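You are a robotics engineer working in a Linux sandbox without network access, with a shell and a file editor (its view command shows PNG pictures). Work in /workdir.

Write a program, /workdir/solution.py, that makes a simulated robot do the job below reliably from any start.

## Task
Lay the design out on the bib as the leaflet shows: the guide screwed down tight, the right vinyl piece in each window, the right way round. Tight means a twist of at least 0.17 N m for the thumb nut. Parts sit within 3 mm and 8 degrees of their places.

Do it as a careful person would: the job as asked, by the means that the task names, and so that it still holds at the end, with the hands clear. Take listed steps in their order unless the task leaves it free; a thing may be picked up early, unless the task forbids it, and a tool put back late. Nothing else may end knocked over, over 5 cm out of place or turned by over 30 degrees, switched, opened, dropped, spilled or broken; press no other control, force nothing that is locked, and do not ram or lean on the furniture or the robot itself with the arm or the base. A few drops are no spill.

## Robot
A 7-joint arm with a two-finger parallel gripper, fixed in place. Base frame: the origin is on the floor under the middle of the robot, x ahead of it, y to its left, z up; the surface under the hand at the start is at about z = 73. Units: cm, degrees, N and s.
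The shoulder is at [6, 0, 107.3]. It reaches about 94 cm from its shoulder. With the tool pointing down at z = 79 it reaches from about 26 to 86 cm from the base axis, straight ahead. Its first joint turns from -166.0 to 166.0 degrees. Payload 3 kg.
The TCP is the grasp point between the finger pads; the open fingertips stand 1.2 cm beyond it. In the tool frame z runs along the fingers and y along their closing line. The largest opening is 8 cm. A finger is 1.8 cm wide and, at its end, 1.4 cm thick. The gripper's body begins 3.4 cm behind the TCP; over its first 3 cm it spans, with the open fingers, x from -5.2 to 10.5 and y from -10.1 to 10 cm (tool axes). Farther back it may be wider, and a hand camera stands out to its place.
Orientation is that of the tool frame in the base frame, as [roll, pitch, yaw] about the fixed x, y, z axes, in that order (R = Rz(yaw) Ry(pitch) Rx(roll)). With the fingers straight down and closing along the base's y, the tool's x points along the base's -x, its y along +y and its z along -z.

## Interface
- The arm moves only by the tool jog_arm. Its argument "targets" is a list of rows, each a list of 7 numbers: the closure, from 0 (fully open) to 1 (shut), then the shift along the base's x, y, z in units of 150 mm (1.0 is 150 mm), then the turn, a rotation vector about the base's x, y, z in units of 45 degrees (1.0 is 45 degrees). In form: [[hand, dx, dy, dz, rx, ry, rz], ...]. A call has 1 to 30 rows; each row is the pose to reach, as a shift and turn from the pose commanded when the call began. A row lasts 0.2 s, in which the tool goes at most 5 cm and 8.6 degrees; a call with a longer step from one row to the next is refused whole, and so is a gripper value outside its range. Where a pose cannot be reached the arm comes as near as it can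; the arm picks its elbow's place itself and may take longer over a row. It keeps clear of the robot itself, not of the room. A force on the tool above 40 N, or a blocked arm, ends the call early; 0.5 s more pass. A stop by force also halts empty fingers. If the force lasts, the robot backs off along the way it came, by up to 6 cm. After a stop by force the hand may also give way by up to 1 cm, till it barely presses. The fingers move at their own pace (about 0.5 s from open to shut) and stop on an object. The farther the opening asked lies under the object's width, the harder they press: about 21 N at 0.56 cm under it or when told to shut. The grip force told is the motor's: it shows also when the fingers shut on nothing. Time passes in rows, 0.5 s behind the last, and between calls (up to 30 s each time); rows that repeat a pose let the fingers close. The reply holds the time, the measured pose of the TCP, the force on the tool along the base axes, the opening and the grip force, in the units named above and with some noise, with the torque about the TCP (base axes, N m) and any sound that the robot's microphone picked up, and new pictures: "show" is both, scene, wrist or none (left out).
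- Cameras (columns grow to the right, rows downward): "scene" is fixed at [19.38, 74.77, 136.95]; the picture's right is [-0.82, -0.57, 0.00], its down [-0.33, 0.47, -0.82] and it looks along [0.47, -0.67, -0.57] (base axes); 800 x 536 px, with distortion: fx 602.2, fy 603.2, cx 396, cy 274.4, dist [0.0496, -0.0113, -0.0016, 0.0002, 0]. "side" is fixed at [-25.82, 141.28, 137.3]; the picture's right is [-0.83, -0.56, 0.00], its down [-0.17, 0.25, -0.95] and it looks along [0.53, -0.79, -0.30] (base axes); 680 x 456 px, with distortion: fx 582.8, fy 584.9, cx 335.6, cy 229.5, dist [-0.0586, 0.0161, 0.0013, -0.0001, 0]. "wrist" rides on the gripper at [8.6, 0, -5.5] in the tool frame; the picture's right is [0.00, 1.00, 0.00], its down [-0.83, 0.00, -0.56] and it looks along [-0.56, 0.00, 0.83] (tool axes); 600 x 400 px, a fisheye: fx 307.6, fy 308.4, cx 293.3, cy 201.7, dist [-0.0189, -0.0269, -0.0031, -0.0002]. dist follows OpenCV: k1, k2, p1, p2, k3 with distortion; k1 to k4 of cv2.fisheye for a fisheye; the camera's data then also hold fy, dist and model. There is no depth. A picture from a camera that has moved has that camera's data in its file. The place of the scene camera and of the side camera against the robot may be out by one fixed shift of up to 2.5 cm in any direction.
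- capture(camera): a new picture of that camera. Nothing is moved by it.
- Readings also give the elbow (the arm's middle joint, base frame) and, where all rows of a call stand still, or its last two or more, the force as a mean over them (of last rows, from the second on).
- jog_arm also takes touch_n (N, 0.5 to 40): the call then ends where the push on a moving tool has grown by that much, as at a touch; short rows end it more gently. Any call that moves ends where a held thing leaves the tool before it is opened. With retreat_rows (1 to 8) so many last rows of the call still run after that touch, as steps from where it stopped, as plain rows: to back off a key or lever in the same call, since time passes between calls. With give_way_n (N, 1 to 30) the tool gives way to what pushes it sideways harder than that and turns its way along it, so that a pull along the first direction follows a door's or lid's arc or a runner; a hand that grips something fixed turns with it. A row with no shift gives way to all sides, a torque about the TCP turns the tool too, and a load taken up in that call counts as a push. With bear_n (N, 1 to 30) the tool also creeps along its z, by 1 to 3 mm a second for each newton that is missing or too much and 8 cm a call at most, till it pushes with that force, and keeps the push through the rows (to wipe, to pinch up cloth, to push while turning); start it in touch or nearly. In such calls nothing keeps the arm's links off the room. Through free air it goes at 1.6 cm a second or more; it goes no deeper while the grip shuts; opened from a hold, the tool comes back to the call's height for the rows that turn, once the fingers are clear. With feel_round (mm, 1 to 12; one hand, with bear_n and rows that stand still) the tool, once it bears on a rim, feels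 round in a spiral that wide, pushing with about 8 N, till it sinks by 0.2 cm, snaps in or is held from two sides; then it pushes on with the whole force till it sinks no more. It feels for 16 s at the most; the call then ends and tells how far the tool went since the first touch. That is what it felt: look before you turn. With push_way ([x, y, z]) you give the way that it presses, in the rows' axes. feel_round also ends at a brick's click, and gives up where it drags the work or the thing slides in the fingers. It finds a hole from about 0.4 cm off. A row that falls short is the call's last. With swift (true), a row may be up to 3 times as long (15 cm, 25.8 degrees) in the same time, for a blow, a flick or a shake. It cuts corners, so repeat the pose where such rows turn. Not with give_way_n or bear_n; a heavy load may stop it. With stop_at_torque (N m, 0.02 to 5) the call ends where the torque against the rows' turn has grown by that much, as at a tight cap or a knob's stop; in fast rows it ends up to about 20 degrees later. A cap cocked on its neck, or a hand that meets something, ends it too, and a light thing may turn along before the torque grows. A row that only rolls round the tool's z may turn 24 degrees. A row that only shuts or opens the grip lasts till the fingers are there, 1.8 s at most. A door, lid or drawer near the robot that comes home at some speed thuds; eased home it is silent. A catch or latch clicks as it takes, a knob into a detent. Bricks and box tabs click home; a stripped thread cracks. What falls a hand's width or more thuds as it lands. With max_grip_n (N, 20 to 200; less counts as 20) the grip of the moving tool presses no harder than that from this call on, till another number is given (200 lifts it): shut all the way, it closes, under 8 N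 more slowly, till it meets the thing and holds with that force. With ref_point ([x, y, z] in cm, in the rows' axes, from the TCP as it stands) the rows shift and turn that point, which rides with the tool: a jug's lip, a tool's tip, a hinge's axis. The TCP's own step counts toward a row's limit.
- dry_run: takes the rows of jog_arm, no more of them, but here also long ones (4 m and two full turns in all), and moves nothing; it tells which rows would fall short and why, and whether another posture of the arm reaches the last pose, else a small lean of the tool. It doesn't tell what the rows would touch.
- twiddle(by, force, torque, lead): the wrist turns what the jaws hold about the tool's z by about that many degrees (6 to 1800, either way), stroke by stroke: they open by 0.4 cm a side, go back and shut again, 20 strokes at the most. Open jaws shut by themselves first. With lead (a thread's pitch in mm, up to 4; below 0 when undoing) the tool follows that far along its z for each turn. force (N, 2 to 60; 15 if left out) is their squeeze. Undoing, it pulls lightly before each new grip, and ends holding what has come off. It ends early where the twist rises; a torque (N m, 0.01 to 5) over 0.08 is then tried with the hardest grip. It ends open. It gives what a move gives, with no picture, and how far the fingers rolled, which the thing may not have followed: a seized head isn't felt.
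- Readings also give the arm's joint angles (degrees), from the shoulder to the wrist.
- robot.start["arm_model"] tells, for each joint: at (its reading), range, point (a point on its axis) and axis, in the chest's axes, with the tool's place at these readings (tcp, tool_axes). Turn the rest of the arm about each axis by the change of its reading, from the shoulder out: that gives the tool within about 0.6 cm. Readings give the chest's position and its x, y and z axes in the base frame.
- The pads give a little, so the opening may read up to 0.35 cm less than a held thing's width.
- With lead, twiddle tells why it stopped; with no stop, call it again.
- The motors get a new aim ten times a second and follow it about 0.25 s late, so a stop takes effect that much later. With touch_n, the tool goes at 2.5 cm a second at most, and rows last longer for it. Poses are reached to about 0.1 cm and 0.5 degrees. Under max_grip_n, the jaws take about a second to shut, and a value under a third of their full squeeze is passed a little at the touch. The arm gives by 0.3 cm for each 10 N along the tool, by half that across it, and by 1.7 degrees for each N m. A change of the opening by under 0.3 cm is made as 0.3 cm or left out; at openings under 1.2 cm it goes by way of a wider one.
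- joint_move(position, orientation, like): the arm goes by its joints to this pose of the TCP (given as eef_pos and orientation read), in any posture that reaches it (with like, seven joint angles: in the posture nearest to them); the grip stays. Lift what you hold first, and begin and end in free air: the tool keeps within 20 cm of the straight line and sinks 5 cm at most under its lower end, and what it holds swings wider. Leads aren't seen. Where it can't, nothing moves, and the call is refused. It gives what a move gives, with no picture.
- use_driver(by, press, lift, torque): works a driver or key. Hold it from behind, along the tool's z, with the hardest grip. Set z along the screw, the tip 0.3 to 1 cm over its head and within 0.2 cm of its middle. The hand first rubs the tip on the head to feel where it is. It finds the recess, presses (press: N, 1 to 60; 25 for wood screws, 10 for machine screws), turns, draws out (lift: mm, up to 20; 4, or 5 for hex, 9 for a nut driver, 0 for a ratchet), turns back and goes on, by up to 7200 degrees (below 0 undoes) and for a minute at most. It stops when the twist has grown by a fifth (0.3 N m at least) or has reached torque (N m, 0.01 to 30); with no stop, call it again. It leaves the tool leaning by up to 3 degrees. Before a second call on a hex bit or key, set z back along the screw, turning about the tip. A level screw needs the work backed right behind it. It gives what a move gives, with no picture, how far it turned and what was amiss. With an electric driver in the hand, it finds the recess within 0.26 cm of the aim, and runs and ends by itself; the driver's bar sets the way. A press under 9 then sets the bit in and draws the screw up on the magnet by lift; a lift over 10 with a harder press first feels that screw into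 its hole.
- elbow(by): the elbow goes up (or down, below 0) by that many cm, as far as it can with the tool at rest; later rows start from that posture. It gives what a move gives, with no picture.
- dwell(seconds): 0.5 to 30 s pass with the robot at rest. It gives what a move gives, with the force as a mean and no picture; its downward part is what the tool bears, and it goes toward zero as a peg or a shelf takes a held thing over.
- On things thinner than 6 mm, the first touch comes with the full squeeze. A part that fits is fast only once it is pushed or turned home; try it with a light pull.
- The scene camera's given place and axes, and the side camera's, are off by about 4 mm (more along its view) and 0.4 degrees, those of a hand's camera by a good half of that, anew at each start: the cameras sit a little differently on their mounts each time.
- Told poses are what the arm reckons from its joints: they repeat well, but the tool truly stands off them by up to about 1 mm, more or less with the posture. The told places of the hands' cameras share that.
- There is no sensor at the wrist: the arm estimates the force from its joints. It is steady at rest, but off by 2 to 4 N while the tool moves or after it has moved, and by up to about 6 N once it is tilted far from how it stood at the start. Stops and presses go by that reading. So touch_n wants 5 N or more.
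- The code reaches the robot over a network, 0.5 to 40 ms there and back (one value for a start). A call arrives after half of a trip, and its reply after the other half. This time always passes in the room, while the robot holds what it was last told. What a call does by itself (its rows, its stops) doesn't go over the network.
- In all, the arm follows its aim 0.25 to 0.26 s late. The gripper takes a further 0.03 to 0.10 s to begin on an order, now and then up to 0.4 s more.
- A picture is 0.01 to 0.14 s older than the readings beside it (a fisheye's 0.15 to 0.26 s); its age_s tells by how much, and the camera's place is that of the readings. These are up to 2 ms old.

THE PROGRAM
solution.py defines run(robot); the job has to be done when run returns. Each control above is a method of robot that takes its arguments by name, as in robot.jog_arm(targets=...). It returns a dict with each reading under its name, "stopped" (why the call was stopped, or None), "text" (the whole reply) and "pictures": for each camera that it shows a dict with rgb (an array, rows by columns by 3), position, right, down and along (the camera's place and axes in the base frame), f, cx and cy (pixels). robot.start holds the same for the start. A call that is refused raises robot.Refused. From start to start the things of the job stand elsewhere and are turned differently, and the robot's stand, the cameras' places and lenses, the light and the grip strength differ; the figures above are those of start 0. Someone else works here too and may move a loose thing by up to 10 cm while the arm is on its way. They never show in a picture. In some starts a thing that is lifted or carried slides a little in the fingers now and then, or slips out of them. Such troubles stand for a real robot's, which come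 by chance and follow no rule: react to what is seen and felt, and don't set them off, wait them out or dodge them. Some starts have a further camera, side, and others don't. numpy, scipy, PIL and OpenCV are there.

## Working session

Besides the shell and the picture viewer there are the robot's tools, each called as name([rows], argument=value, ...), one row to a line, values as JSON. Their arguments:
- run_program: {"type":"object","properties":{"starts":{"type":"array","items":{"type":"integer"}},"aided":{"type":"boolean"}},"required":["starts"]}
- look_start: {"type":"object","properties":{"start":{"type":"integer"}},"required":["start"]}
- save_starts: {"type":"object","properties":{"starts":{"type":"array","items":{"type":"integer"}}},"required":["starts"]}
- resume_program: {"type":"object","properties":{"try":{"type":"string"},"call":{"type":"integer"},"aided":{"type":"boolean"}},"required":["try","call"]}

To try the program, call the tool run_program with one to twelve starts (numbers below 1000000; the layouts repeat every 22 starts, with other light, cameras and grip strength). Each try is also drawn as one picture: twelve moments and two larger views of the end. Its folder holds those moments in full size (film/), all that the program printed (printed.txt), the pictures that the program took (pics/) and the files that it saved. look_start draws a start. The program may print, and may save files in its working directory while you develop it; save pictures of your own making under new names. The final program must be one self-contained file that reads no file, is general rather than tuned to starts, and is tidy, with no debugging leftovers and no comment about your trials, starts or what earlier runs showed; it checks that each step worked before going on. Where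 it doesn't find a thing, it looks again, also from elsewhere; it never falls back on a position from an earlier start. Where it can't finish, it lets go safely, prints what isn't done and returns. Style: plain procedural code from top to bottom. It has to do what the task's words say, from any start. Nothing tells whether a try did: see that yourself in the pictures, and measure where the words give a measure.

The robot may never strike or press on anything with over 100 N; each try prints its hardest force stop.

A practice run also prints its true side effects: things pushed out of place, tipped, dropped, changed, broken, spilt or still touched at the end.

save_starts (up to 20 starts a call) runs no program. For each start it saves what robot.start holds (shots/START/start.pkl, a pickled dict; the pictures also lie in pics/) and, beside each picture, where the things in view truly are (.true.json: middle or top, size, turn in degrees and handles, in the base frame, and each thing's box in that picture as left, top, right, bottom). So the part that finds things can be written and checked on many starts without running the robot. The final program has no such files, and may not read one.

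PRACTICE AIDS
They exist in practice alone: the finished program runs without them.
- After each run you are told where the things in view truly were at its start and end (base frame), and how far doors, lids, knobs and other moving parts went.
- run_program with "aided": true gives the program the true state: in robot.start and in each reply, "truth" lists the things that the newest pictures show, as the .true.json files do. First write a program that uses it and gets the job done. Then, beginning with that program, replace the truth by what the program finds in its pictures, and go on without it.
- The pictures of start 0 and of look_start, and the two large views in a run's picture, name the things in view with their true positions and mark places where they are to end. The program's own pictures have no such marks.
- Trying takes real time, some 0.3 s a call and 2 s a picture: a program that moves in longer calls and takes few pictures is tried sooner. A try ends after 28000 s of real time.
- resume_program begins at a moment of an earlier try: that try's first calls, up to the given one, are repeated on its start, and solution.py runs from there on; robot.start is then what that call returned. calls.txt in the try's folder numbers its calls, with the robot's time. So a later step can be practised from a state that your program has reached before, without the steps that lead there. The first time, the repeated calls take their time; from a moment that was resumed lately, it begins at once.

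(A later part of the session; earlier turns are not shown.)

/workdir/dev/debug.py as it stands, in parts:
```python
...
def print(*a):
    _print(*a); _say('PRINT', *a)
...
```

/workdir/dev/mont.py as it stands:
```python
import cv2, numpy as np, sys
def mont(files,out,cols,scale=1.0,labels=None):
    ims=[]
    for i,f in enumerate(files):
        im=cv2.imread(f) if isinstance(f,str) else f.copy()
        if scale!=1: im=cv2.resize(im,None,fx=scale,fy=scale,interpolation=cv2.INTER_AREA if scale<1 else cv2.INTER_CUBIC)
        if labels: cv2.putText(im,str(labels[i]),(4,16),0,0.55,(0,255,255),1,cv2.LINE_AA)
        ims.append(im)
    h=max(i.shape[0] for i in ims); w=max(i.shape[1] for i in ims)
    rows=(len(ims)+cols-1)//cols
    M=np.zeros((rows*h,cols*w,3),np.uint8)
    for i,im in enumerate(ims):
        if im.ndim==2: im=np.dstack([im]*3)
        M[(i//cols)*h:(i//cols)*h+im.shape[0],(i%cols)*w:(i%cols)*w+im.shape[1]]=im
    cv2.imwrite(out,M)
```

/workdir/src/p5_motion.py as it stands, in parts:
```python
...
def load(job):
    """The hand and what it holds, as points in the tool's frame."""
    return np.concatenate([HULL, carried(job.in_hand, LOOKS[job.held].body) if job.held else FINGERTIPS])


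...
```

```bash
cd /workdir; sed -n 930,1230p solution.py
```

```text
    check_hold(job)
    for tries, aside in enumerate(((0, 0), (0.05, 0), (-0.05, 0), (0, 0.06), (0, -0.06), (0.12, 0), (-0.12, 0))):
        creep(job, shifted(holding(job, target), UP * height))
        shot = check_hold(job)
        if job.guide is not None and over_jig(job, target):
            on_guide = inverse(job.guide) @ target
            remeasure_guide(job, [shot])
            target = job.guide @ on_guide
        tool = holding(job, target @ pose((*aside, 0)))
        creep(job, shifted(tool, UP * (height - 0.2)))
        if not is_at(job, shifted(tool, UP * (height - 0.2)), 0.2):
            raise Trouble(f'the arm does not get the {job.held} over its place')
        creep(job, tool, touch_n=8)
        if job.tool[2, 3] - tool[2, 3] < 0.12 + 0.025 * tries:
            job.last_seen[job.held] = [target[:3, 3]]
            return release(job)
        creep(job, shifted(job.aim, UP * 0.8))
    raise Trouble(f'the {job.held} does not go down into its place')


def release(job):
    """Opens the fingers just enough, and lifts them off the thing."""
    name, job.held = job.held, None
    jaws(job, LOOKS[name].width + 0.7)
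    if job.reading['grip_width'] < LOOKS[name].width + 0.2:
        job.held = name
        jaws(job, 0)
        raise Trouble(f'the fingers do not come off the {name}')
    creep(job, shifted(job.aim, UP * 2.5))


def let_go(job):
    """After a mishap: sets down what is still held where it was taken from, and clears the hand."""
    if job.held:
        job.last_seen[job.held] = [(job.source @ job.in_hand)[:3, 3]]
        travel(job, shifted(job.source, UP * 2))
        creep(job, job.source, touch_n=6)
        release(job)
    move(job, shifted(job.aim, UP * max(0, DESK + 12 - job.aim[2, 3])))


def bare_place(job):
    """With a thing in the fingers: looks over the desk near the robot and gives the middle of its barest patch."""
    middle = np.array([38, job.jig[1, 3] + 10, DESK])
    look_at(job, middle, 36, pitch=0)
    shot = check_hold(job)
    ground = np.array([(x, y, 0) for x, y in product(range(-30, 31), repeat=2) if np.hypot(x, y) < 30]) * BARE / 30
    return min((middle + (x, y, 0) for x, y in product((-2, 2), range(-16, 17, 4))),
               key=lambda place: clutter(shot, place + ground))


def take_anew(job, name, target):
    """Sets the held piece down on bare desk, and takes it again in a handier way."""
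    place = bare_place(job)
    places = [flat(*place, heading(target[:3, 0]) + turn) for turn in (0, 30, -30, 60, -60, 90, -90, 180)]
    put(job, min(places, key=lambda place: strain(job, shifted(holding(job, place), UP * 2)) > 4), 0.8)
    pick_up(job, name, target)


def turn_over(job):
    """Sets a fallen nut down on bare desk, as near upright as the hand can pitch it, and lets it settle."""
    if job.bare is None:
        job.bare = bare_place(job)
    yaw = heading(outward(job.bare)) + WIND_MIDDLE - 90
    turns = [hand(yaw, pitch) @ job.in_hand[:3, :3] for pitch in range(-51, 1, 3)]
    places = [pose(job.bare - UP * (LOOKS['nut'].body @ turn[2]).min(), turn) for turn in turns]
    put(job, max(places, key=lambda place: place[2, 2] - (strain(job, holding(job, place)) == np.inf) * 2), 0.8)


def take_nut(job):
    """Takes a nut by its rim with its hub down; one that has fallen over is turned over till it stands."""
    for _ in range(5):
        pick_up(job, 'nut', None)
        if is_upright(job.tool @ job.in_hand):
            job.bare = None
            return
        turn_over(job)
    raise Trouble('the nut does not get upright')


# ---------------------------------------------------------------- the steps

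def get_bearings(job):
    """Surveys the desk, evens out the camera's colours and finds the leaflet."""
    job.white = np.ones(3, np.float32)
    survey(job)
    desk = np.median([view.rgb[100:250, 150:450] for view in job.views[:4]], (0, 1, 2))
    job.white = desk / desk.mean()
    for view in job.views:
        view.rgb /= job.white
    job.leaflet = find_leaflet([(view, view.tool @ job.mount) for view in job.views[4:]])
    if job.leaflet is None:
        raise Trouble('the leaflet is nowhere to be seen')


def calibrate(job):
    """Finds how the camera sits on the hand, from pictures of the guide from all round."""
    job.guide, _ = find(job, 'guide')
    sightings = []
    for wind, pitch, distance in ((-90, 0, 16), (-60, 18, 18), (0, -18, 23), (10, 0, 15),
                                  (80, -20, 22), (110, 15, 18), (185, 0, 16), (185, -22, 22)):
        view, camera = shot = look_at(job, job.guide[:3, 3], distance, wind, pitch)
        guide = recognise(job, 'guide', shot, job.guide[:3, 3], 3)
        if guide is None:
            raise Trouble('the guide is no longer where it was')
        sightings.append((view.tool, inverse(camera) @ guide))

    def misses(change):
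        mount, guide = nudged(job.mount, change[:6]), nudged(job.guide, change[6:])
        seen = [tool @ mount @ in_camera for tool, in_camera in sightings]
        return np.concatenate([change[:3] / 0.5, change[3:6] / 0.4]
                              + [np.r_[(one - guide)[:3, 3] / 0.03, turn_between(guide, one) / 0.15] for one in seen])
    best = least_squares(misses, np.zeros(12), loss='soft_l1')
    if abs(best.fun[6:]).max() > 5:
        raise Trouble('the pictures of the guide do not agree')
    job.mount = nudged(job.mount, best.x[:6])


def remeasure_jig(job, shots):
    """Follows the jig, which may creep a little on the desk as it is worked on."""
    job.jig = fit(jig_outline, job.jig, shots, (0.2, 0.2, 0.02, 0.01, 0.01, 0.5), (8, 5, 3, 2, 2))[0]


def remeasure_guide(job, shots):
    """Brings the seated guide's pose up to date on close pictures."""
    guide, share = fit(guide_outline, job.guide, shots, (0.1, 0.1, 0.03, 0.05, 0.05, 0.3), (5, 3, 2, 2))
    if share < 0.5:
        raise Trouble('the guide is no longer where it was')
    job.guide = levelled(guide)


def inspect(job, place, distance=15):
    """Pictures of a place on the seated guide from two sides, on which the guide is measured anew."""
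    jaws(job, 8)
    shots = [look_at(job, place, distance, wind + (0, 45, -45)[job.attempt % 3], -4) for wind in (100, 0)]
    remeasure_guide(job, shots)
    return shots


def seat_guide(job):
    """Sets the guide on the jig's two studs."""
    jig, shot = find(job, 'jig')
    shots = [shot, look_at(job, jig[:3, 3], 22, 90)]
    job.jig = levelled(fit(jig_outline, jig, shots, (0.3, 0.3, 0.3, 0.01, 0.01, 1), (5, 3, 2, 2))[0])
    pick_up(job, 'guide', job.jig @ SEAT)
    travel(job, within_reach(holding(job, job.jig @ SEAT @ pose((0, 0, 7)))))
    jig, share = fit(jig_outline, job.jig, [check_hold(job)], (0.1, 0.1, 0.02, 0.01, 0.01, 0.2), (5, 3, 2, 2))
    if share < 0.5 or apart(jig, job.jig) > 0.2:
        raise Trouble('the jig is no longer where it was')
    put(job, job.jig @ SEAT, STUD_TOP - BIB_TOP + 0.7)
    jaws(job, 8)
    shot = look_at(job, (job.jig @ SEAT)[:3, 3], 20)
    remeasure_jig(job, [shot])
    guide, marks = measure('guide', job.jig @ SEAT, [shot]), [KNOB, *((*hole, 0) for hole in HOLES)]
    if guide is None or abs(carried(inverse(job.jig @ SEAT) @ guide, marks) - marks).max() > 0.25:
        raise Trouble('the guide does not sit on both studs')
    job.guide = levelled(guide)


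def find_stud(job, hole):
    """Looks at the stud in this hole; gives its pose at the guide's top, in the guide's frame, and its nut's pose."""
    shots = inspect(job, carried(job.guide, (*hole, 0)))
    remeasure_jig(job, shots)
    offset = carried(inverse(job.guide) @ job.jig @ SEAT, (*hole, 0))[:2] - hole
    stud = pose((*hole + np.clip(offset, -0.15, 0.15), 0))
    halfway = shifted(job.guide @ stud, UP * NUT_TRAVEL / 2)
    nut, share = fit(nut_outline, halfway, shots, (0.08, 0.08, 0.3, 1, 1, 1), (5, 3, 2, 2))
    return stud, nut if share > 0.55 else None


def fasten(job, hole):
    """Sets a nut on the stud in this hole, unless one is there, and screws it down tight."""
    stud, nut = find_stud(job, hole)
    if nut is None:
        take_nut(job)
        seat = min((stud @ flat(0, 0, NUT_TRAVEL, yaw) for yaw in range(0, 360, 10)),
                   key=lambda seat: strain(job, holding(job, job.guide @ seat)))
        put(job, job.guide @ seat, 1.3)
        stud, nut = find_stud(job, hole)
        if nut is None:
            raise Trouble('the nut does not sit on its stud')
    place = np.r_[nut[:2, 3], job.guide[2, 3] + 1.9]
    jaws(job, NUT_OPENING)
    travel(job, pose(place + UP * 2.5, hand(heading(outward(place)) + WIND_MIDDLE)))
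    # The aim lies a little over the tight mark, unless the grip is too weak for that.
    if not any(twiddle(job, place, TIGHT + extra) for extra in [0.02] * 6 + [0.01, 0.01, 0, 0]):
        raise Trouble('the nut does not get tight')
    pull_up(job, place)
    stud, nut = find_stud(job, hole)
    if nut is None or nut[2, 3] - job.guide[2, 3] > 0.6 * NUT_TRAVEL:
        raise Trouble('the nut is not down on the guide')
    job.finished.append(nut)
    job.last_seen['nut'] = []


def straddle(job, place):
    """Lowers the open fingers round the nut."""
    if creep(job, pose(place, hand(heading(-job.aim[:3, 0]))), touch_n=8):
        raise Trouble('the fingers met something beside the nut')


def twiddle(job, place, torque):
    """Screws the nut on, comes up and unwinds the wrist; tells whether the twist rose to that torque."""
    straddle(job, place)
    note(job, job.robot.twiddle(by=1800, force=20, torque=torque, lead=1.0))
    tight = 'rose to the torque' in (job.reading['stopped'] or '')
    job.aim = job.tool
    creep(job, shifted(job.aim, UP * 2))
    wound = job.reading['joint angles'][6] + WIND_MIDDLE
    follow(job, [nudged(job.aim, np.r_[0, 0, 0, UP * wound * k / 22]) for k in range(1, 23)])
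    return tight


def pull_up(job, place):
    """The twist is read coarsely, so the nut gets three more strokes, as tight as a firm grip will turn it."""
    straddle(job, place)
    start = job.aim
    for _ in range(3):
        jaws(job, 0, max_grip_n=35)
        follow(job, [nudged(start, np.r_[0, 0, 0, -UP * angle]) for angle in range(6, 43, 6)])
        jaws(job, NUT_OPENING, max_grip_n=200)
        creep(job, start)
    creep(job, shifted(start, UP * 2))


def window(job, name):
    return job.guide @ pose((*WINDOWS[name], -GUIDE_THICKNESS))


def lies_in_window(job, name, shots):
    """Whether the pictures show the piece flat on the bib, in its window and the right way round."""
    target = window(job, name)
    piece = measure(name, target, shots, 0.2)
    return (piece is not None and apart(piece, target) < 0.2 and abs(piece[2, 3] - target[2, 3]) < 0.18
            and slope(piece) < 3.5 and abs(turn_between(target, piece)[2]) < 4)


def lay_piece(job, name):
    """Lays a piece in its window, unless it is seen to lie there."""
    if name in job.laid and lies_in_window(job, name, inspect(job, window(job, name)[:3, 3])):
        return
    job.laid.discard(name)
    pick_up(job, name, window(job, name))
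    if strain(job, holding(job, window(job, name))) == np.inf:
        take_anew(job, name, window(job, name))
    put(job, window(job, name), 0.85)
    job.laid.add(name)
    if not lies_in_window(job, name, [snap(job), *inspect(job, window(job, name)[:3, 3])]):
        raise Trouble(f'the {name} does not seem to lie in its window')


def review(job):
    """Looks over the finished design, and sees to any piece that is in doubt."""
    shots = inspect(job, job.guide[:3, 3], 18)
    for name in [name for name in WINDOWS if not lies_in_window(job, name, shots)]:
        lay_piece(job, name)


def persist(job, step, *arguments):
    """Does a step, and after a mishap does it again, up to eight times."""
    for job.attempt in range(8):
        try:
            if job.attempt:
                let_go(job)
            return step(job, *arguments)
        except (Trouble, job.robot.Refused) as trouble:
            print(f'Mishap: {trouble}.')
    raise Trouble('it went wrong eight times')


def withdraw(job):
    let_go(job)
    jaws(job, 8)
    travel(job, pose((50, job.aim[1, 3], DESK + 25), hand(0)))


def run(robot):
    job = SimpleNamespace(robot=robot, closure=0.0, held=None, gripped=None, in_hand=None, source=None,
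                          leaflet=None, jig=None, guide=None, bare=None, attempt=0, surveys=0,
                          last_seen={}, emptied=[], blocked=[], finished=[], laid=set())
    note(job, robot.start)
    picture = robot.start['pictures']['wrist']
    job.aim = job.tool
    job.mount = inverse(job.tool) @ pose(picture['position'], Rotation.from_matrix(
        np.transpose([picture['right'], picture['down'], picture['along']])).as_matrix())
    steps = [('looking round', get_bearings), ('checking the camera', calibrate), ('the guide', seat_guide),
             *((f'nut {k + 1}', fasten, hole) for k, hole in enumerate(HOLES)),
             *((f'the {name}', lay_piece, name) for name in WINDOWS), ('the last look', review)]
    try:
        while steps:
            persist(job, *steps[0][1:])
            steps.pop(0)
        print('Done.')
    except Trouble as trouble:
        print(f'Stopped, as {trouble}. Not done:', ', '.join(step[0] for step in steps))
    try:
        persist(job, withdraw)
    except Trouble:
        print('The hand could not be drawn clear.')
```

```bash
cd /workdir; head -90 runs/060_start4410/calls.txt | cut -c1-200; ls runs/060_start4410/pics | head -50; ls runs/060_start4410/film
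```

```text
1 1.6 s jog_arm
2 4.8 s jog_arm
3 6.3 s jog_arm
4 6.4 s capture
5 9.5 s jog_arm
6 9.5 s capture
7 12.6 s jog_arm
8 12.6 s capture
9 15.6 s jog_arm
10 15.6 s capture
11 18.3 s jog_arm
12 18.3 s capture
13 21.2 s jog_arm
14 21.2 s capture
15 24.3 s jog_arm
16 24.3 s capture
17 27.4 s jog_arm
18 27.5 s capture
19 31.6 s jog_arm
20 36.7 s jog_arm
21 39.0 s jog_arm
22 39.0 s capture
23 43.4 s jog_arm
24 45.1 s jog_arm
25 45.1 s capture
26 46.8 s jog_arm
27 49.5 s jog_arm
28 49.5 s capture
29 51.2 s jog_arm
30 54.7 s jog_arm
31 54.7 s capture
32 57.2 s jog_arm
33 58.9 s jog_arm
34 58.9 s capture
35 60.9 s jog_arm
36 64.5 s jog_arm
37 64.5 s capture
38 67.8 s jog_arm
39 69.3 s jog_arm
40 69.3 s capture
41 71.8 s jog_arm
42 74.6 s jog_arm
43 76.8 s joint_move
44 82.1 s jog_arm
45 84.4 s jog_arm
46 84.4 s capture
47 86.3 s jog_arm
48 88.6 s jog_arm
49 88.6 s capture
50 91.2 s jog_arm
51 92.8 s jog_arm
52 99.3 s jog_arm
53 101.8 s jog_arm
54 101.8 s capture
55 106.1 s jog_arm
56 107.6 s jog_arm
57 107.6 s capture
58 110.0 s jog_arm
59 111.5 s jog_arm
60 115.0 s jog_arm
61 115.0 s capture
62 117.1 s jog_arm
63 123.4 s jog_arm
64 125.1 s jog_arm
65 125.1 s capture
66 126.7 s jog_arm
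67 128.2 s jog_arm
68 128.2 s capture
69 130.1 s jog_arm
70 134.5 s jog_arm
71 136.2 s jog_arm
72 137.7 s jog_arm
73 137.7 s capture
74 140.0 s jog_arm
75 144.6 s jog_arm
76 144.6 s capture
77 146.1 s jog_arm
78 147.8 s jog_arm
79 147.8 s capture
80 151.2 s jog_arm
81 151.2 s capture
82 152.7 s jog_arm
83 157.0 s jog_arm
84 158.2 s jog_arm
85 159.7 s jog_arm
86 161.4 s jog_arm
87 165.9 s jog_arm
88 167.6 s jog_arm
89 171.7 s jog_arm
90 173.2 s jog_arm
000_scene.json
000_scene.png
000_side.json
000_side.png
000_wrist.json
000_wrist.png
005_wrist.json
005_wrist.png
007_wrist.json
007_wrist.png
010_wrist.json
010_wrist.png
012_wrist.json
012_wrist.png
015_wrist.json
015_wrist.png
017_wrist.json
017_wrist.png
020_wrist.json
020_wrist.png
022_wrist.json
022_wrist.png
028_wrist.json
028_wrist.png
032_wrist.json
032_wrist.png
036_wrist.json
036_wrist.png
040_wrist.json
040_wrist.png
043_wrist.json
043_wrist.png
047_wrist.json
047_wrist.png
051_wrist.json
051_wrist.png
059_wrist.json
059_wrist.png
063_wrist.json
063_wrist.png
069_wrist.json
069_wrist.png
073_wrist.json
073_wrist.png
078_wrist.json
078_wrist.png
083_wrist.json
083_wrist.png
086_wrist.json
086_wrist.png
00_0s.png
01_37s.png
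02_75s.png
03_106s.png
04_157s.png
05_224s.png
06_313s.png
07_568s.png
08_871s.png
09_1023s.png
10_1198s.png
11_1389s.png
```

View /workdir/runs/060_start4410/film.png

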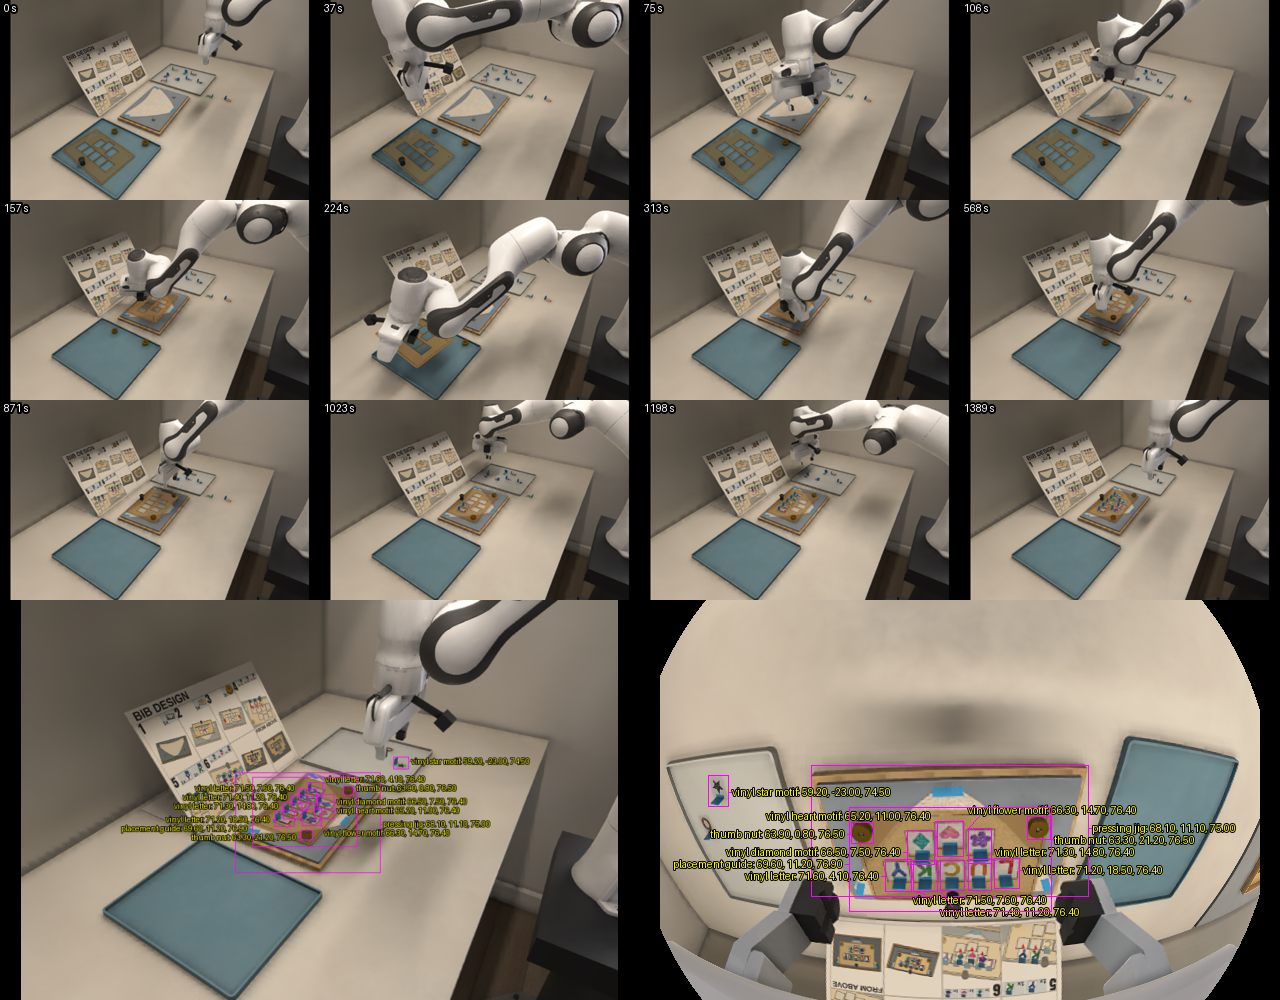

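```bash
cd /workdir; sed -n 90,150p runs/060_start4410/calls.txt | paste - - - - | cut -c1-200; ls runs/060_start4410/pics | grep png | sed -n 20,45p | tr '\n' ' '; cat build.sh; cat dev/debug.py; cat dev/pics.py
```

```text
90 173.2 s jog_arm	91 177.9 s jog_arm	92 179.6 s jog_arm	93 182.5 s jog_arm
94 184.0 s jog_arm	95 189.3 s jog_arm	96 189.3 s capture	97 192.0 s jog_arm
98 193.5 s jog_arm	99 193.5 s capture	100 195.9 s jog_arm	101 197.4 s jog_arm
102 200.7 s jog_arm	103 200.7 s capture	104 203.2 s jog_arm	105 207.9 s jog_arm
106 209.6 s jog_arm	107 209.6 s capture	108 211.1 s jog_arm	109 212.6 s jog_arm
110 212.7 s capture	111 214.6 s jog_arm	112 218.5 s jog_arm	113 220.2 s jog_arm
114 221.7 s jog_arm	115 221.7 s capture	116 224.1 s jog_arm	117 228.8 s jog_arm
118 228.8 s capture	119 230.3 s jog_arm	120 232.1 s jog_arm	121 232.1 s capture
122 235.4 s jog_arm	123 235.4 s capture	124 236.9 s jog_arm	125 241.5 s jog_arm
126 243.4 s jog_arm	127 248.1 s jog_arm	128 249.8 s jog_arm	129 251.5 s jog_arm
130 256.4 s jog_arm	131 256.4 s capture	132 257.9 s jog_arm	133 262.6 s jog_arm
134 264.4 s jog_arm	135 264.4 s capture	136 268.7 s jog_arm	137 268.7 s capture
138 270.6 s jog_arm	139 272.1 s jog_arm	140 274.6 s jog_arm	141 274.6 s capture
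142 278.4 s jog_arm	143 279.9 s jog_arm	144 280.0 s capture	145 282.6 s jog_arm
146 284.2 s jog_arm	147 286.9 s jog_arm	148 286.9 s capture	149 288.4 s jog_arm
150 289.9 s jog_arm			
063_wrist.png 069_wrist.png 073_wrist.png 078_wrist.png 083_wrist.png 086_wrist.png 093_wrist.png 096_wrist.png 100_wrist.png 102_wrist.png 121_wrist.png 124_wrist.png 129_wrist.png 133_wrist.png 137_wrist.png 142_wrist.png 146_wrist.png 149_wrist.png 151_wrist.png 161_wrist.png 166_wrist.png 168_wrist.png 172_wrist.png 176_wrist.png 180_wrist.png 183_wrist.png #!/bin/sh
cd /workdir
if [ "$1" = final ]; then cat src/p[1-6]_*.py > solution.py; else cat src/p[1-6]_*.py dev/debug.py > solution.py; fi
python -c "import solution"


# ================================================================ development only
import pickle as _pickle, traceback as _traceback, sys as _sys
_LOG = []
_run, _snap, _fit, _persist, _follow, _plan, _twiddle, _lies, _creep, _res = run, snap, fit, persist, follow, plan_grasp, twiddle, lies_in_window, creep, resembles
_JOB = [None]
_STD = ('clock', 'eef_pos', 'orientation', 'ft_force', 'mean force', 'moment', 'grip_width', 'finger_force', 'joint', 'elbow', 'chest')
np.set_printoptions(suppress=True, linewidth=200, precision=2)
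_trace = open('trace.txt', 'w')
def _say(*a):
    _trace.write(' '.join(str(x) for x in a) + '\n'); _trace.flush()
def _six(T): return np.r_[T[:3, 3], Rotation.from_matrix(T[:3, :3]).as_euler('xyz', degrees=True)]
def _stack(): return '>'.join(f.name for f in _traceback.extract_stack()[:-2] if f.name in globals() and f.name not in ('run', 'persist', 'snap', 'fit'))
class _Spy:
    def __init__(s, r): s.r = r; s.start = r.start; s.Refused = r.Refused; s.n = 0
    def __getattr__(s, k):
        def call(**a):
            s.n += 1
            if k in ('elbow', 'joint_move'): _say('  POSTURE', k, _JOB[0].reading['joint angles'])
            s.last = getattr(s.r, k)(**a)
            if k == 'twiddle': _say('  TW', [s.last[x] for x in ('fingers rolled', 'stopped', 'eef_pos', 'joint angles', 'grip_width')])
            return s.last
        return call
def snap(job):
    shot = _snap(job); r = job.robot.last
    _LOG.append(dict(tag=_stack(), pic=r['pictures']['wrist'], read={k: v for k, v in job.reading.items() if k not in ('pictures', 'arm_model')},
                     truth=r.get('truth'), mount=job.mount, white=job.white, held=job.held, in_hand=job.in_hand))
    _say('#%d call %d' % (len(_LOG) - 1, job.robot.n), _stack(), _six(job.tool), 'w', job.reading['grip_width'], 'q3', job.reading['joint angles'][2])
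    return shot
def fit(outline, guess, shots, spread, spans):
    T, q = _fit(outline, guess, shots, spread, spans)
    _say('     fit', getattr(outline, '__name__', 'piece')[:5], _sys._getframe(1).f_code.co_name, len(shots), 'q %.2f' % q, _six(T), 'd', T[:3, 3] - guess[:3, 3], turn_between(guess, T))
    return T, q
def persist(job, step, *a):
    _JOB[0] = job
    _say('==', step.__name__, a, 'call', job.robot.n, 'clock', job.reading['clock'])
    return _persist(job, step, *a)
def follow(job, poses, **o):
    r = _follow(job, poses, **o)
    if poses:
        e = job.tool[:3, 3] - poses[-1][:3, 3]
        if r or np.linalg.norm(e) > .15: _say('  !! call', job.robot.n, _stack(), r and r[:60], e, job.reading.get('mean force'), 'w', job.reading['grip_width'], np.round(stretch(poses[-1]), 1))
    t = [l for l in job.reading['text'].split('\n') if not l.startswith(_STD + ('stopped', 'stops so far'))]
    if t: _say('  TEXT', t)
    return r
def plan_grasp(job, name, *a):
    r = _plan(job, name, *a); _say('  PLAN', name, r); return r
def twiddle(job, *a):
    r = _twiddle(job, *a); _say('  TW after', a[1:], r, job.reading['joint angles']); return r
_pull = pull_up
def _nuts(job):
    t = job.robot.capture(camera='scene').get('truth') or []
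    return [(x['name'][:5], x['centre'][:2], x['yaw']) for x in t if 'pressing' in x['name'] or ('nut' in x['name'] and x['centre'][2] > 76)]
def pull_up(job, *a):
    _say('  PULL before', _nuts(job)); _pull(job, *a); _say('  PULL after ', _nuts(job))
_jaws = jaws
def jaws(job, opening, **o):
    _jaws(job, opening, **o)
    if o: _say('  JAWS', opening, o, job.reading['finger_force'], job.reading['grip_width'], job.reading.get('mean force'))
def lies_in_window(job, name, shots):
    r = _lies(job, name, shots); _say('  LIES', name, r); return r
def resembles(name, *a):
    r = _res(name, *a); _say('  RESEMBLES', name, r); return r
def creep(job, goal, **o):
    r = _creep(job, goal, **o)
    if _sys._getframe(1).f_code.co_name == 'put' or o: _say('  creep', 'DOWN' if o else '', 'STOP' if r else '', job.tool[:3, 3] - goal[:3, 3], turn_between(goal, job.tool), job.reading.get('mean force'))
    return r
_clutter = clutter
def clutter(shot, points):
    r = _clutter(shot, points)
    if _sys._getframe(1).f_code.co_name == 'tell_ends': _say('  RING %.3f' % r)
    return r
_print = print
def print(*a):
    _print(*a); _say('PRINT', *a)
def run(robot):
    try:
        _run(_Spy(robot))
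    finally:
        _say('END clock', _JOB[0].reading['clock'], 'mount', _six(_JOB[0].mount))
        _pickle.dump(_LOG, open('log.pkl', 'wb'))
import sys,pickle,cv2,numpy as np
sys.path.insert(0,'/workdir/dev')
from mont import mont
L=pickle.load(open(f'/workdir/runs/{sys.argv[1]}/log.pkl','rb'))
ks=[int(a) for a in sys.argv[2:]]
mont([L[k]['pic']['rgb'][...,::-1] for k in ks],'/workdir/dev/a.png',min(3,len(ks)),1 if len(ks)>2 else 1.5,[f"{k} {L[k]['tag']}" for k in ks])
```

```bash
cd /workdir; python - <<'E'
import sys,cv2,json
sys.path.insert(0,'dev')
from mont import mont
ks=['083','086','093','096','100','102']
mont([cv2.imread(f'runs/060_start4410/pics/{k}_wrist.png') for k in ks],'dev/a.png',3,1,ks)
for k in ks:
    print(k, json.load(open(f'runs/060_start4410/pics/{k}_wrist.json'))['position'])
E
./build.sh
```

```text
083 [77.63, 55.56, 89.52]
086 [77.61, 55.52, 86.05]
093 [77.56, 55.51, 85.08]
096 [79.05, 6.57, 92.42]
100 [79.08, 6.56, 89.36]
102 [79.1, 6.59, 87.94]
```

View /workdir/dev/a.png

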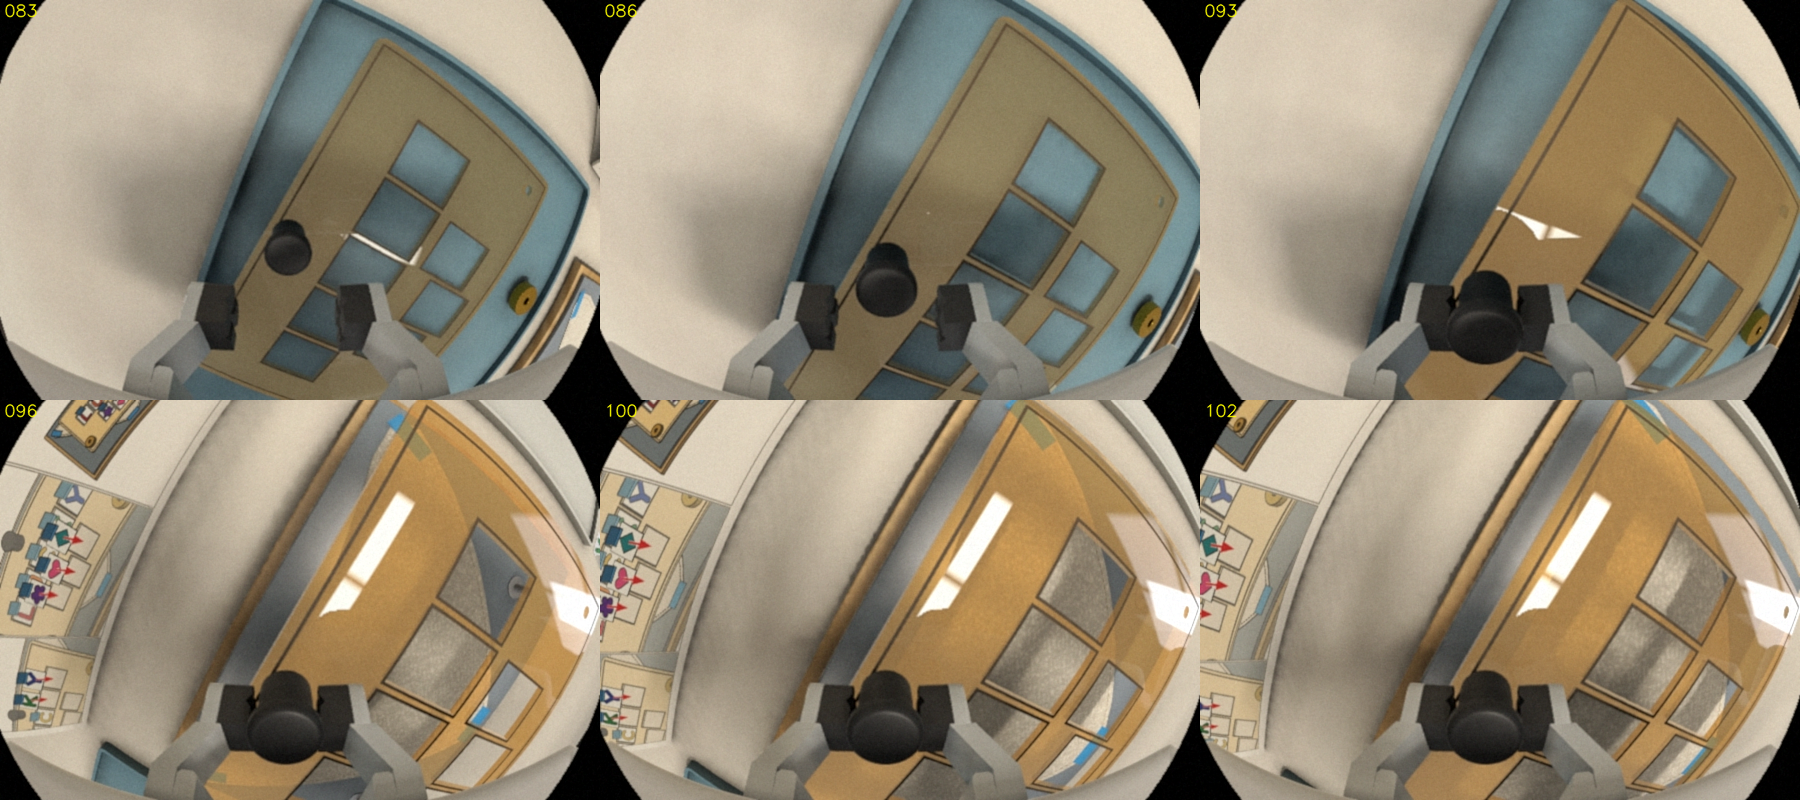

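run_program(starts=[4410])

```text
start 4410: the program ran to its end; ended at 1319 s after 522 calls; force stops 0; side effects: none; picture: runs/061_start4410/film.png
truly, at the start (base frame, cm): pressing jig middle [68.1, 11.1, 75.0], turned -88.0 degrees; vinyl letter middle [50.1, -12.5, 74.0], turned 86.0 degrees; vinyl letter middle [40.4, -14.1, 74.0], turned -106.0 degrees; vinyl heart motif middle [72.8, -19.4, 74.5], turned 59.0 degrees; vinyl letter middle [66.4, -23.0, 74.5], turned -94.0 degrees; vinyl letter middle [78.4, -13.9, 74.5], turned 106.0 degrees; vinyl diamond motif middle [71.8, -28.4, 74.5], turned 179.0 degrees; vinyl letter middle [79.1, -29.8, 74.5], turned -82.0 degrees; vinyl flower motif middle [80.0, -19.3, 74.5], turned 169.0 degrees; placement guide middle [71.5, 46.7, 75.0], turned -8.0 degrees; thumb nut middle [59.1, 33.8, 74.2], turned 156.0 degrees; thumb nut middle [73.8, 34.9, 74.2], turned 88.0 degrees; vinyl star motif middle [59.2, -23.0, 74.5], turned -98.0 degrees; transfer tray middle [70.0, -23.0, 73.6], turned -90.0 degrees
truly, at the end (base frame, cm): pressing jig middle [68.1, 11.1, 75.0], turned -88.0 degrees; vinyl letter middle [71.5, 7.7, 76.4], turned -88.0 degrees; vinyl letter middle [71.4, 14.8, 76.4], turned -88.0 degrees; vinyl heart motif middle [65.2, 11.0, 76.4], turned -89.0 degrees; vinyl letter middle [71.5, 4.0, 76.4], turned -88.0 degrees; vinyl letter middle [71.2, 18.4, 76.4], turned -88.0 degrees; vinyl diamond motif middle [66.5, 7.5, 76.4], turned -88.0 degrees; vinyl letter middle [71.4, 11.2, 76.4], turned -88.0 degrees; vinyl flower motif middle [66.2, 14.7, 76.4], turned -88.0 degrees; placement guide middle [69.6, 11.2, 76.9], turned -88.0 degrees; thumb nut middle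 [63.9, 0.8, 76.5], turned 100.0 degrees; thumb nut middle [63.3, 21.2, 76.5], turned 80.0 degrees; vinyl star motif middle [59.2, -23.0, 74.5], turned -98.0 degrees
Done.
```

```bash
cd /workdir; cp final_060.py solution.py; awk '/== seat_guide/,/== fasten/' runs/061_start4410/trace.txt | grep -v "     fit" | cut -c1-220; echo; for f in runs/053_start*/trace.txt; do awk '/== seat_guide/,/== fasten/' $f | grep "creep DOWN\|PLAN" | tr '\n' ' ' | cut -c1-260; echo; done
```

```text
== seat_guide () call 49 clock 87.3
#17 call 54 seat_guide>find>look_at [  68.89   11.02   89.26 -179.8    -9.8  -169.6 ] w 8.0 q3 -21.1
#18 call 57 seat_guide>look_at [ 68.11  12.32  87.48 180.    -9.7  -79.9 ] w 8.0 q3 -10.0
#19 call 61 seat_guide>pick_up>find>look_at [  68.35   43.8    88.51 -179.9    -9.8  -144.4 ] w 8.0 q3 -10.1
  PLAN guide (210, -21, 0)
#20 call 65 seat_guide>pick_up [ 72.11  53.18  81.45 179.9  -21.    21.9 ] w 3.44 q3 9.3
#21 call 68 seat_guide>pick_up [ 72.12  53.19  77.92 179.9  -21.    21.9 ] w 3.44 q3 9.1
  !! call 70 seat_guide>pick_up>creep>creep stopped in row 20: the force on the tool changed by as much  [-0.    0.01  0.68] None w 3.44 [ 71.2 113.7]
  creep DOWN STOP [-0.    0.01  0.68] [-0.1  -0.26  0.1 ] None
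#22 call 73 seat_guide>pick_up>check_hold [ 72.1   53.2   76.81 179.9  -21.3   21.8 ] w 2.1 q3 9.0
#23 call 76 seat_guide>check_hold [ 76.02  11.75  84.17 179.7  -21.3  -58.2 ] w 2.1 q3 -14.6
#24 call 79 seat_guide>put>check_hold [ 75.98  11.74  81.12 179.7  -21.3  -58.2 ] w 2.1 q3 -15.8
  creep   [ 0.08 -0.01 -0.05] [-0.03 -0.15  0.07] [0.69, 0.53, -0.49]
#25 call 81 seat_guide>put>check_hold [ 76.03  11.74  79.67 179.7  -21.3  -58.2 ] w 2.1 q3 -15.6
  creep   [-0.03  0.01 -0.03] [-0.02 -0.15  0.08] [0.86, -0.54, -0.57]
  creep DOWN  [0.03 0.   0.07] [0.21 0.43 0.03] [1.62, -0.9, 1.02]
#26 call 89 seat_guide>look_at [  71.15   11.2    88.26 -179.9   -10.1  -170.2 ] w 7.96 q3 -24.8
== fasten ((-10.2, -5.8),) call 89 clock 170.5

  PLAN guide (180, 0, 0)   creep DOWN STOP [0.01 0.01 0.74] [-0.1   0.    0.08] None   creep DOWN  [0.01 0.03 0.  ] [ 0.03  0.02 -0.09] [0.51, 1.58, -0.73] 

  PLAN guide (180, 0, 0)   creep DOWN STOP [0.08 0.02 0.7 ] [-0.2   0.11  0.12] None   creep DOWN  [0.05 0.   0.02] [-0.24  0.17  0.19] [1.35, 0.12, -2.63] 

  PLAN guide (180, 0, 0)   creep DOWN STOP [0.05 0.02 0.68] [ 0.4  -0.1  -0.14] None   creep DOWN  [-0.03  0.04 -0.  ] [ 0.07  0.01 -0.11] [3.04, -0.2, -1.09] 

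  PLAN guide (180, 0, 0)   creep DOWN STOP [0.02 0.05 0.71] [-0.   -0.2   0.01] None   creep DOWN  [ 0.01 -0.07  0.05] [ 0.12 -0.1  -0.05] [0.31, -0.81, -2.85] 

  PLAN guide (0, 0, 0)   creep DOWN STOP [0.06 0.04 0.67] [ 0.1  -0.    0.26] None   creep DOWN  [-0.01  0.06  0.01] [ 0.03  0.01 -0.09] [-1.66, -0.32, -3.58] 

  PLAN guide (180, -9, 0)   creep DOWN STOP [-0.01  0.05  0.68] [-0.1   0.   -0.06] None   creep DOWN  [-0.01 -0.03  0.01] [-0.1   0.02 -0.21] [0.2, 1.41, 0.53] 

  PLAN guide (180, 6, 0)   creep DOWN STOP [0.05 0.05 0.69] [ 0.2  -0.1  -0.13] None   creep DOWN  [-0.03 -0.01  0.03] [ 0.01 -0.11  0.2 ] [-1.43, -0.32, 0.29] 

  PLAN guide (180, 0, 0)   creep DOWN STOP [ 0.04 -0.02  0.69] [-0.   -0.1   0.11] None   creep DOWN  [ 0.04 -0.01  0.05] [ 0.09 -0.23 -0.05] [-0.3, 0.28, -2.66] 

  PLAN guide (180, 0, 0)   creep DOWN STOP [ 0.08 -0.03  0.71] [ 0.2   0.09 -0.06] None   creep DOWN  [ 0.05  0.02 -0.  ] [ 0.01 -0.17 -0.14] [0.68, 0.56, -0.12] 

  PLAN guide (180, 0, 0)   creep DOWN STOP [0.01 0.02 0.72] [0.1  0.1  0.06] None   creep DOWN  [-0.04 -0.01  0.02] [-0.17  0.06 -0.23] [1.04, 0.5, -4.02] 

  PLAN guide (110, 0, 0)   creep DOWN STOP [ 0.04 -0.05  0.7 ] [-0.09 -0.04  0.04] None   creep DOWN  [-0.03 -0.01  0.01] [-0.22 -0.14 -0.02] [1.58, -0.53, -0.86] 

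  PLAN guide (0, -6, 0)   creep DOWN STOP [0.07 0.05 1.78] [ 0.1 -0.   0.1] None   PLAN guide (25, -6, 0)   creep DOWN STOP [0.02 0.01 0.79] [-0.13  0.05  0.07] None   creep DOWN  [ 0.06  0.04 -0.02] [-0.26 -0.15 -0.12] [-0.96, -0.54, -1.06] 
```

```bash
cd /workdir; ls runs/060_start4410/pics/*.json | sed -n 26,34p; ls runs/060_start4410/pics | grep -c png; python - <<'E'
import json
for k in ['102','121','124','129']:
    print(k, json.load(open(f'runs/060_start4410/pics/{k}_wrist.json')))
E
```

```text
runs/060_start4410/pics/093_wrist.json
runs/060_start4410/pics/096_wrist.json
runs/060_start4410/pics/100_wrist.json
runs/060_start4410/pics/102_wrist.json
runs/060_start4410/pics/121_wrist.json
runs/060_start4410/pics/124_wrist.json
runs/060_start4410/pics/129_wrist.json
runs/060_start4410/pics/133_wrist.json
runs/060_start4410/pics/137_wrist.json
141
102 {'position': [79.1, 6.59, 87.94], 'right': [-0.8513, -0.5247, 0.0039], 'down': [-0.5105, 0.8299, 0.2248], 'along': [-0.1212, 0.1895, -0.9743], 'f': 307.6, 'cx': 293.3, 'cy': 201.7, 'fy': 308.4, 'dist': [-0.0189, -0.0269, -0.0031, -0.0002], 'model': 'fisheye', 'age_s': 0.215}
121 {'position': [65.34, 2.74, 95.6], 'right': [-0.9403, 0.3402, 0.0021], 'down': [0.2975, 0.8192, 0.4903], 'along': [0.1651, 0.4616, -0.8716], 'f': 307.6, 'cx': 293.3, 'cy': 201.7, 'fy': 308.4, 'dist': [-0.0189, -0.0269, -0.0031, -0.0002], 'model': 'fisheye', 'age_s': 0.212}
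124 {'position': [69.44, 4.97, 94.35], 'right': [-0.9842, -0.1772, 0.0011], 'down': [-0.1611, 0.897, 0.4116], 'along': [-0.0738, 0.405, -0.9114], 'f': 307.6, 'cx': 293.3, 'cy': 201.7, 'fy': 308.4, 'dist': [-0.0189, -0.0269, -0.0031, -0.0002], 'model': 'fisheye', 'age_s': 0.216}
129 {'position': [71.12, 37.75, 94.57], 'right': [-0.9955, -0.0947, -0.0033], 'down': [-0.0843, 0.8691, 0.4874], 'along': [-0.0433, 0.4855, -0.8732], 'f': 307.6, 'cx': 293.3, 'cy': 201.7, 'fy': 308.4, 'dist': [-0.0189, -0.0269, -0.0031, -0.0002], 'model': 'fisheye', 'age_s': 0.197}
```

```bash
cd /workdir; sed -n 79,86p runs/061_start4410/calls.txt; cat > solution.py <<'E'
import numpy as np
def show(tag, r):
    print(tag, {k: r.get(k) for k in ('clock','eef_pos','orientation','ft_force','mean force','moment','grip_width','finger_force','stopped')})
def run(robot):
    show('start', robot.start)
    print(robot.start.get('text'))
    robot.capture(camera='wrist'); robot.capture(camera='scene'); robot.capture(camera='side')
    r = robot.jog_arm(targets=[[1-3.2/8,0,0,0,0,0,0]]*5, show='both')
    show('open', r); print(r['text'])
E
```

```text
79 146.2 s capture
80 149.6 s jog_arm
81 149.6 s capture
82 151.1 s jog_arm
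83 155.4 s jog_arm
84 157.3 s jog_arm
85 162.0 s jog_arm
86 163.9 s jog_arm
```

resume_program(try="060_start4410", call=83)

```text
start 4410: the program ran to its end; ended at 158 s after 4 calls; force stops 1, the hardest at 40 N; side effects: none; picture: runs/062_start4410/film.png
truly, at the start (base frame, cm): pressing jig middle [68.1, 11.1, 75.0], turned -88.0 degrees; vinyl letter middle [50.1, -12.5, 74.0], turned 86.0 degrees; vinyl letter middle [40.4, -14.1, 74.0], turned -106.0 degrees; vinyl heart motif middle [72.8, -19.4, 74.5], turned 59.0 degrees; vinyl letter middle [66.4, -23.0, 74.5], turned -94.0 degrees; vinyl letter middle [78.4, -13.9, 74.5], turned 106.0 degrees; vinyl diamond motif middle [71.8, -28.4, 74.5], turned 179.0 degrees; vinyl letter middle [79.1, -29.8, 74.5], turned -82.0 degrees; vinyl flower motif middle [80.0, -19.3, 74.5], turned 169.0 degrees; placement guide middle [71.5, 46.7, 75.0], turned -8.0 degrees; thumb nut middle [59.1, 33.8, 74.2], turned 156.0 degrees; thumb nut middle [73.8, 34.9, 74.2], turned 88.0 degrees; vinyl star motif middle [59.2, -23.0, 74.5], turned -98.0 degrees; transfer tray middle [70.0, -23.0, 73.6], turned -90.0 degrees
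truly, at the end (base frame, cm): pressing jig middle [68.1, 11.1, 75.0], turned -88.0 degrees; vinyl letter middle [50.1, -12.5, 74.0], turned 86.0 degrees; vinyl letter middle [40.4, -14.1, 74.0], turned -106.0 degrees; vinyl heart motif middle [72.8, -19.4, 74.5], turned 59.0 degrees; vinyl letter middle [66.4, -23.0, 74.5], turned -94.0 degrees; vinyl diamond motif middle [71.8, -28.4, 74.5], turned 179.0 degrees; vinyl letter middle [79.1, -29.8, 74.5], turned -82.0 degrees; vinyl flower motif middle [80.0, -19.3, 74.5], turned 169.0 degrees; placement guide middle [69.6, 11.2, 76.9], turned -88.0 degrees; thumb nut middle [59.1, 33.8, 74.2], turned 156.0 degrees; thumb nut middle [73.8, 34.9, 74.2], turned 88.0 degrees; bib design leaflet middle [96.5, 9.5, 86.3], turned -90.0 degrees; guide tray middle [69.1, 44.2, 73.6], turned -92.0 degrees; transfer tray middle [70.0, -23.0, 73.6], turned -90.0 degrees; vinyl star motif middle [59.2, -23.0, 74.5], turned -98.0 degrees; vinyl ring motif middle [66.4, -30.2, 74.5], turned -85.0 degrees
start {'clock': 157.0, 'eef_pos': [76.04, 11.74, 77.26], 'orientation': [179.3, -21.2, -58.2], 'ft_force': [1.9, 0.3, 0.7], 'mean force': [1.87, 0.27, 0.78], 'moment': [0.18, 0.24, 0.03], 'grip_width': 2.1, 'finger_force': 20.9, 'stopped': None}
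clock: 157.0
eef_pos: [76.04, 11.74, 77.26]
orientation: [179.3, -21.2, -58.2]
ft_force: [1.9, 0.3, 0.7]
mean force: [1.87, 0.27, 0.78]
moment: [0.18, 0.24, 0.03]
grip_width: 2.1
finger_force: 20.9
joint angles: [25.4, 51.6, -15.4, 90.6, -15.1, 34.6, -93.3]
elbow: [33.8, 10.71, 120.7]
joints allow a turn about the tool's z of: [250.0, -130.0]
chest position: [-0.02, -0.02, 107.32]
chest axes: [[1.0, 0.0, 0.0], [0.0, 1.0, 0.0], [0.0, 0.0, 1.0]]
open {'clock': 158.2, 'eef_pos': [75.99, 11.73, 77.26], 'orientation': [179.4, -21.0, -58.2], 'ft_force': [1.7, -0.5, 0.6], 'mean force': [1.36, 0.32, 1.74], 'moment': [0.03, 0.23, -0.01], 'grip_width': 2.46, 'finger_force': 0.0, 'stopped': 'stopped in row 1: the force on the tool passed its limit at 40 N (the readings are from after the stop); the commanded pose is now the measured one'}
clock: 158.2
eef_pos: [75.99, 11.73, 77.26]
orientation: [179.4, -21.0, -58.2]
ft_force: [1.7, -0.5, 0.6]
mean force: [1.36, 0.32, 1.74]
moment: [0.03, 0.23, -0.01]
grip_width: 2.46
finger_force: 0.0
joint angles: [25.3, 51.5, -15.3, 90.8, -15.1, 34.4, -93.4]
elbow: [33.8, 10.71, 120.7]
joints allow a turn about the tool's z of: [250.0, -130.0]
chest position: [-0.02, -0.02, 107.32]
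chest axes: [[1.0, 0.0, 0.0], [0.0, 1.0, 0.0], [0.0, 0.0, 1.0]]
stops so far: 1, the hardest at 40 N
stopped in row 1: the force on the tool passed its limit at 40 N (the readings are from after the stop); the commanded pose is now the measured one
```

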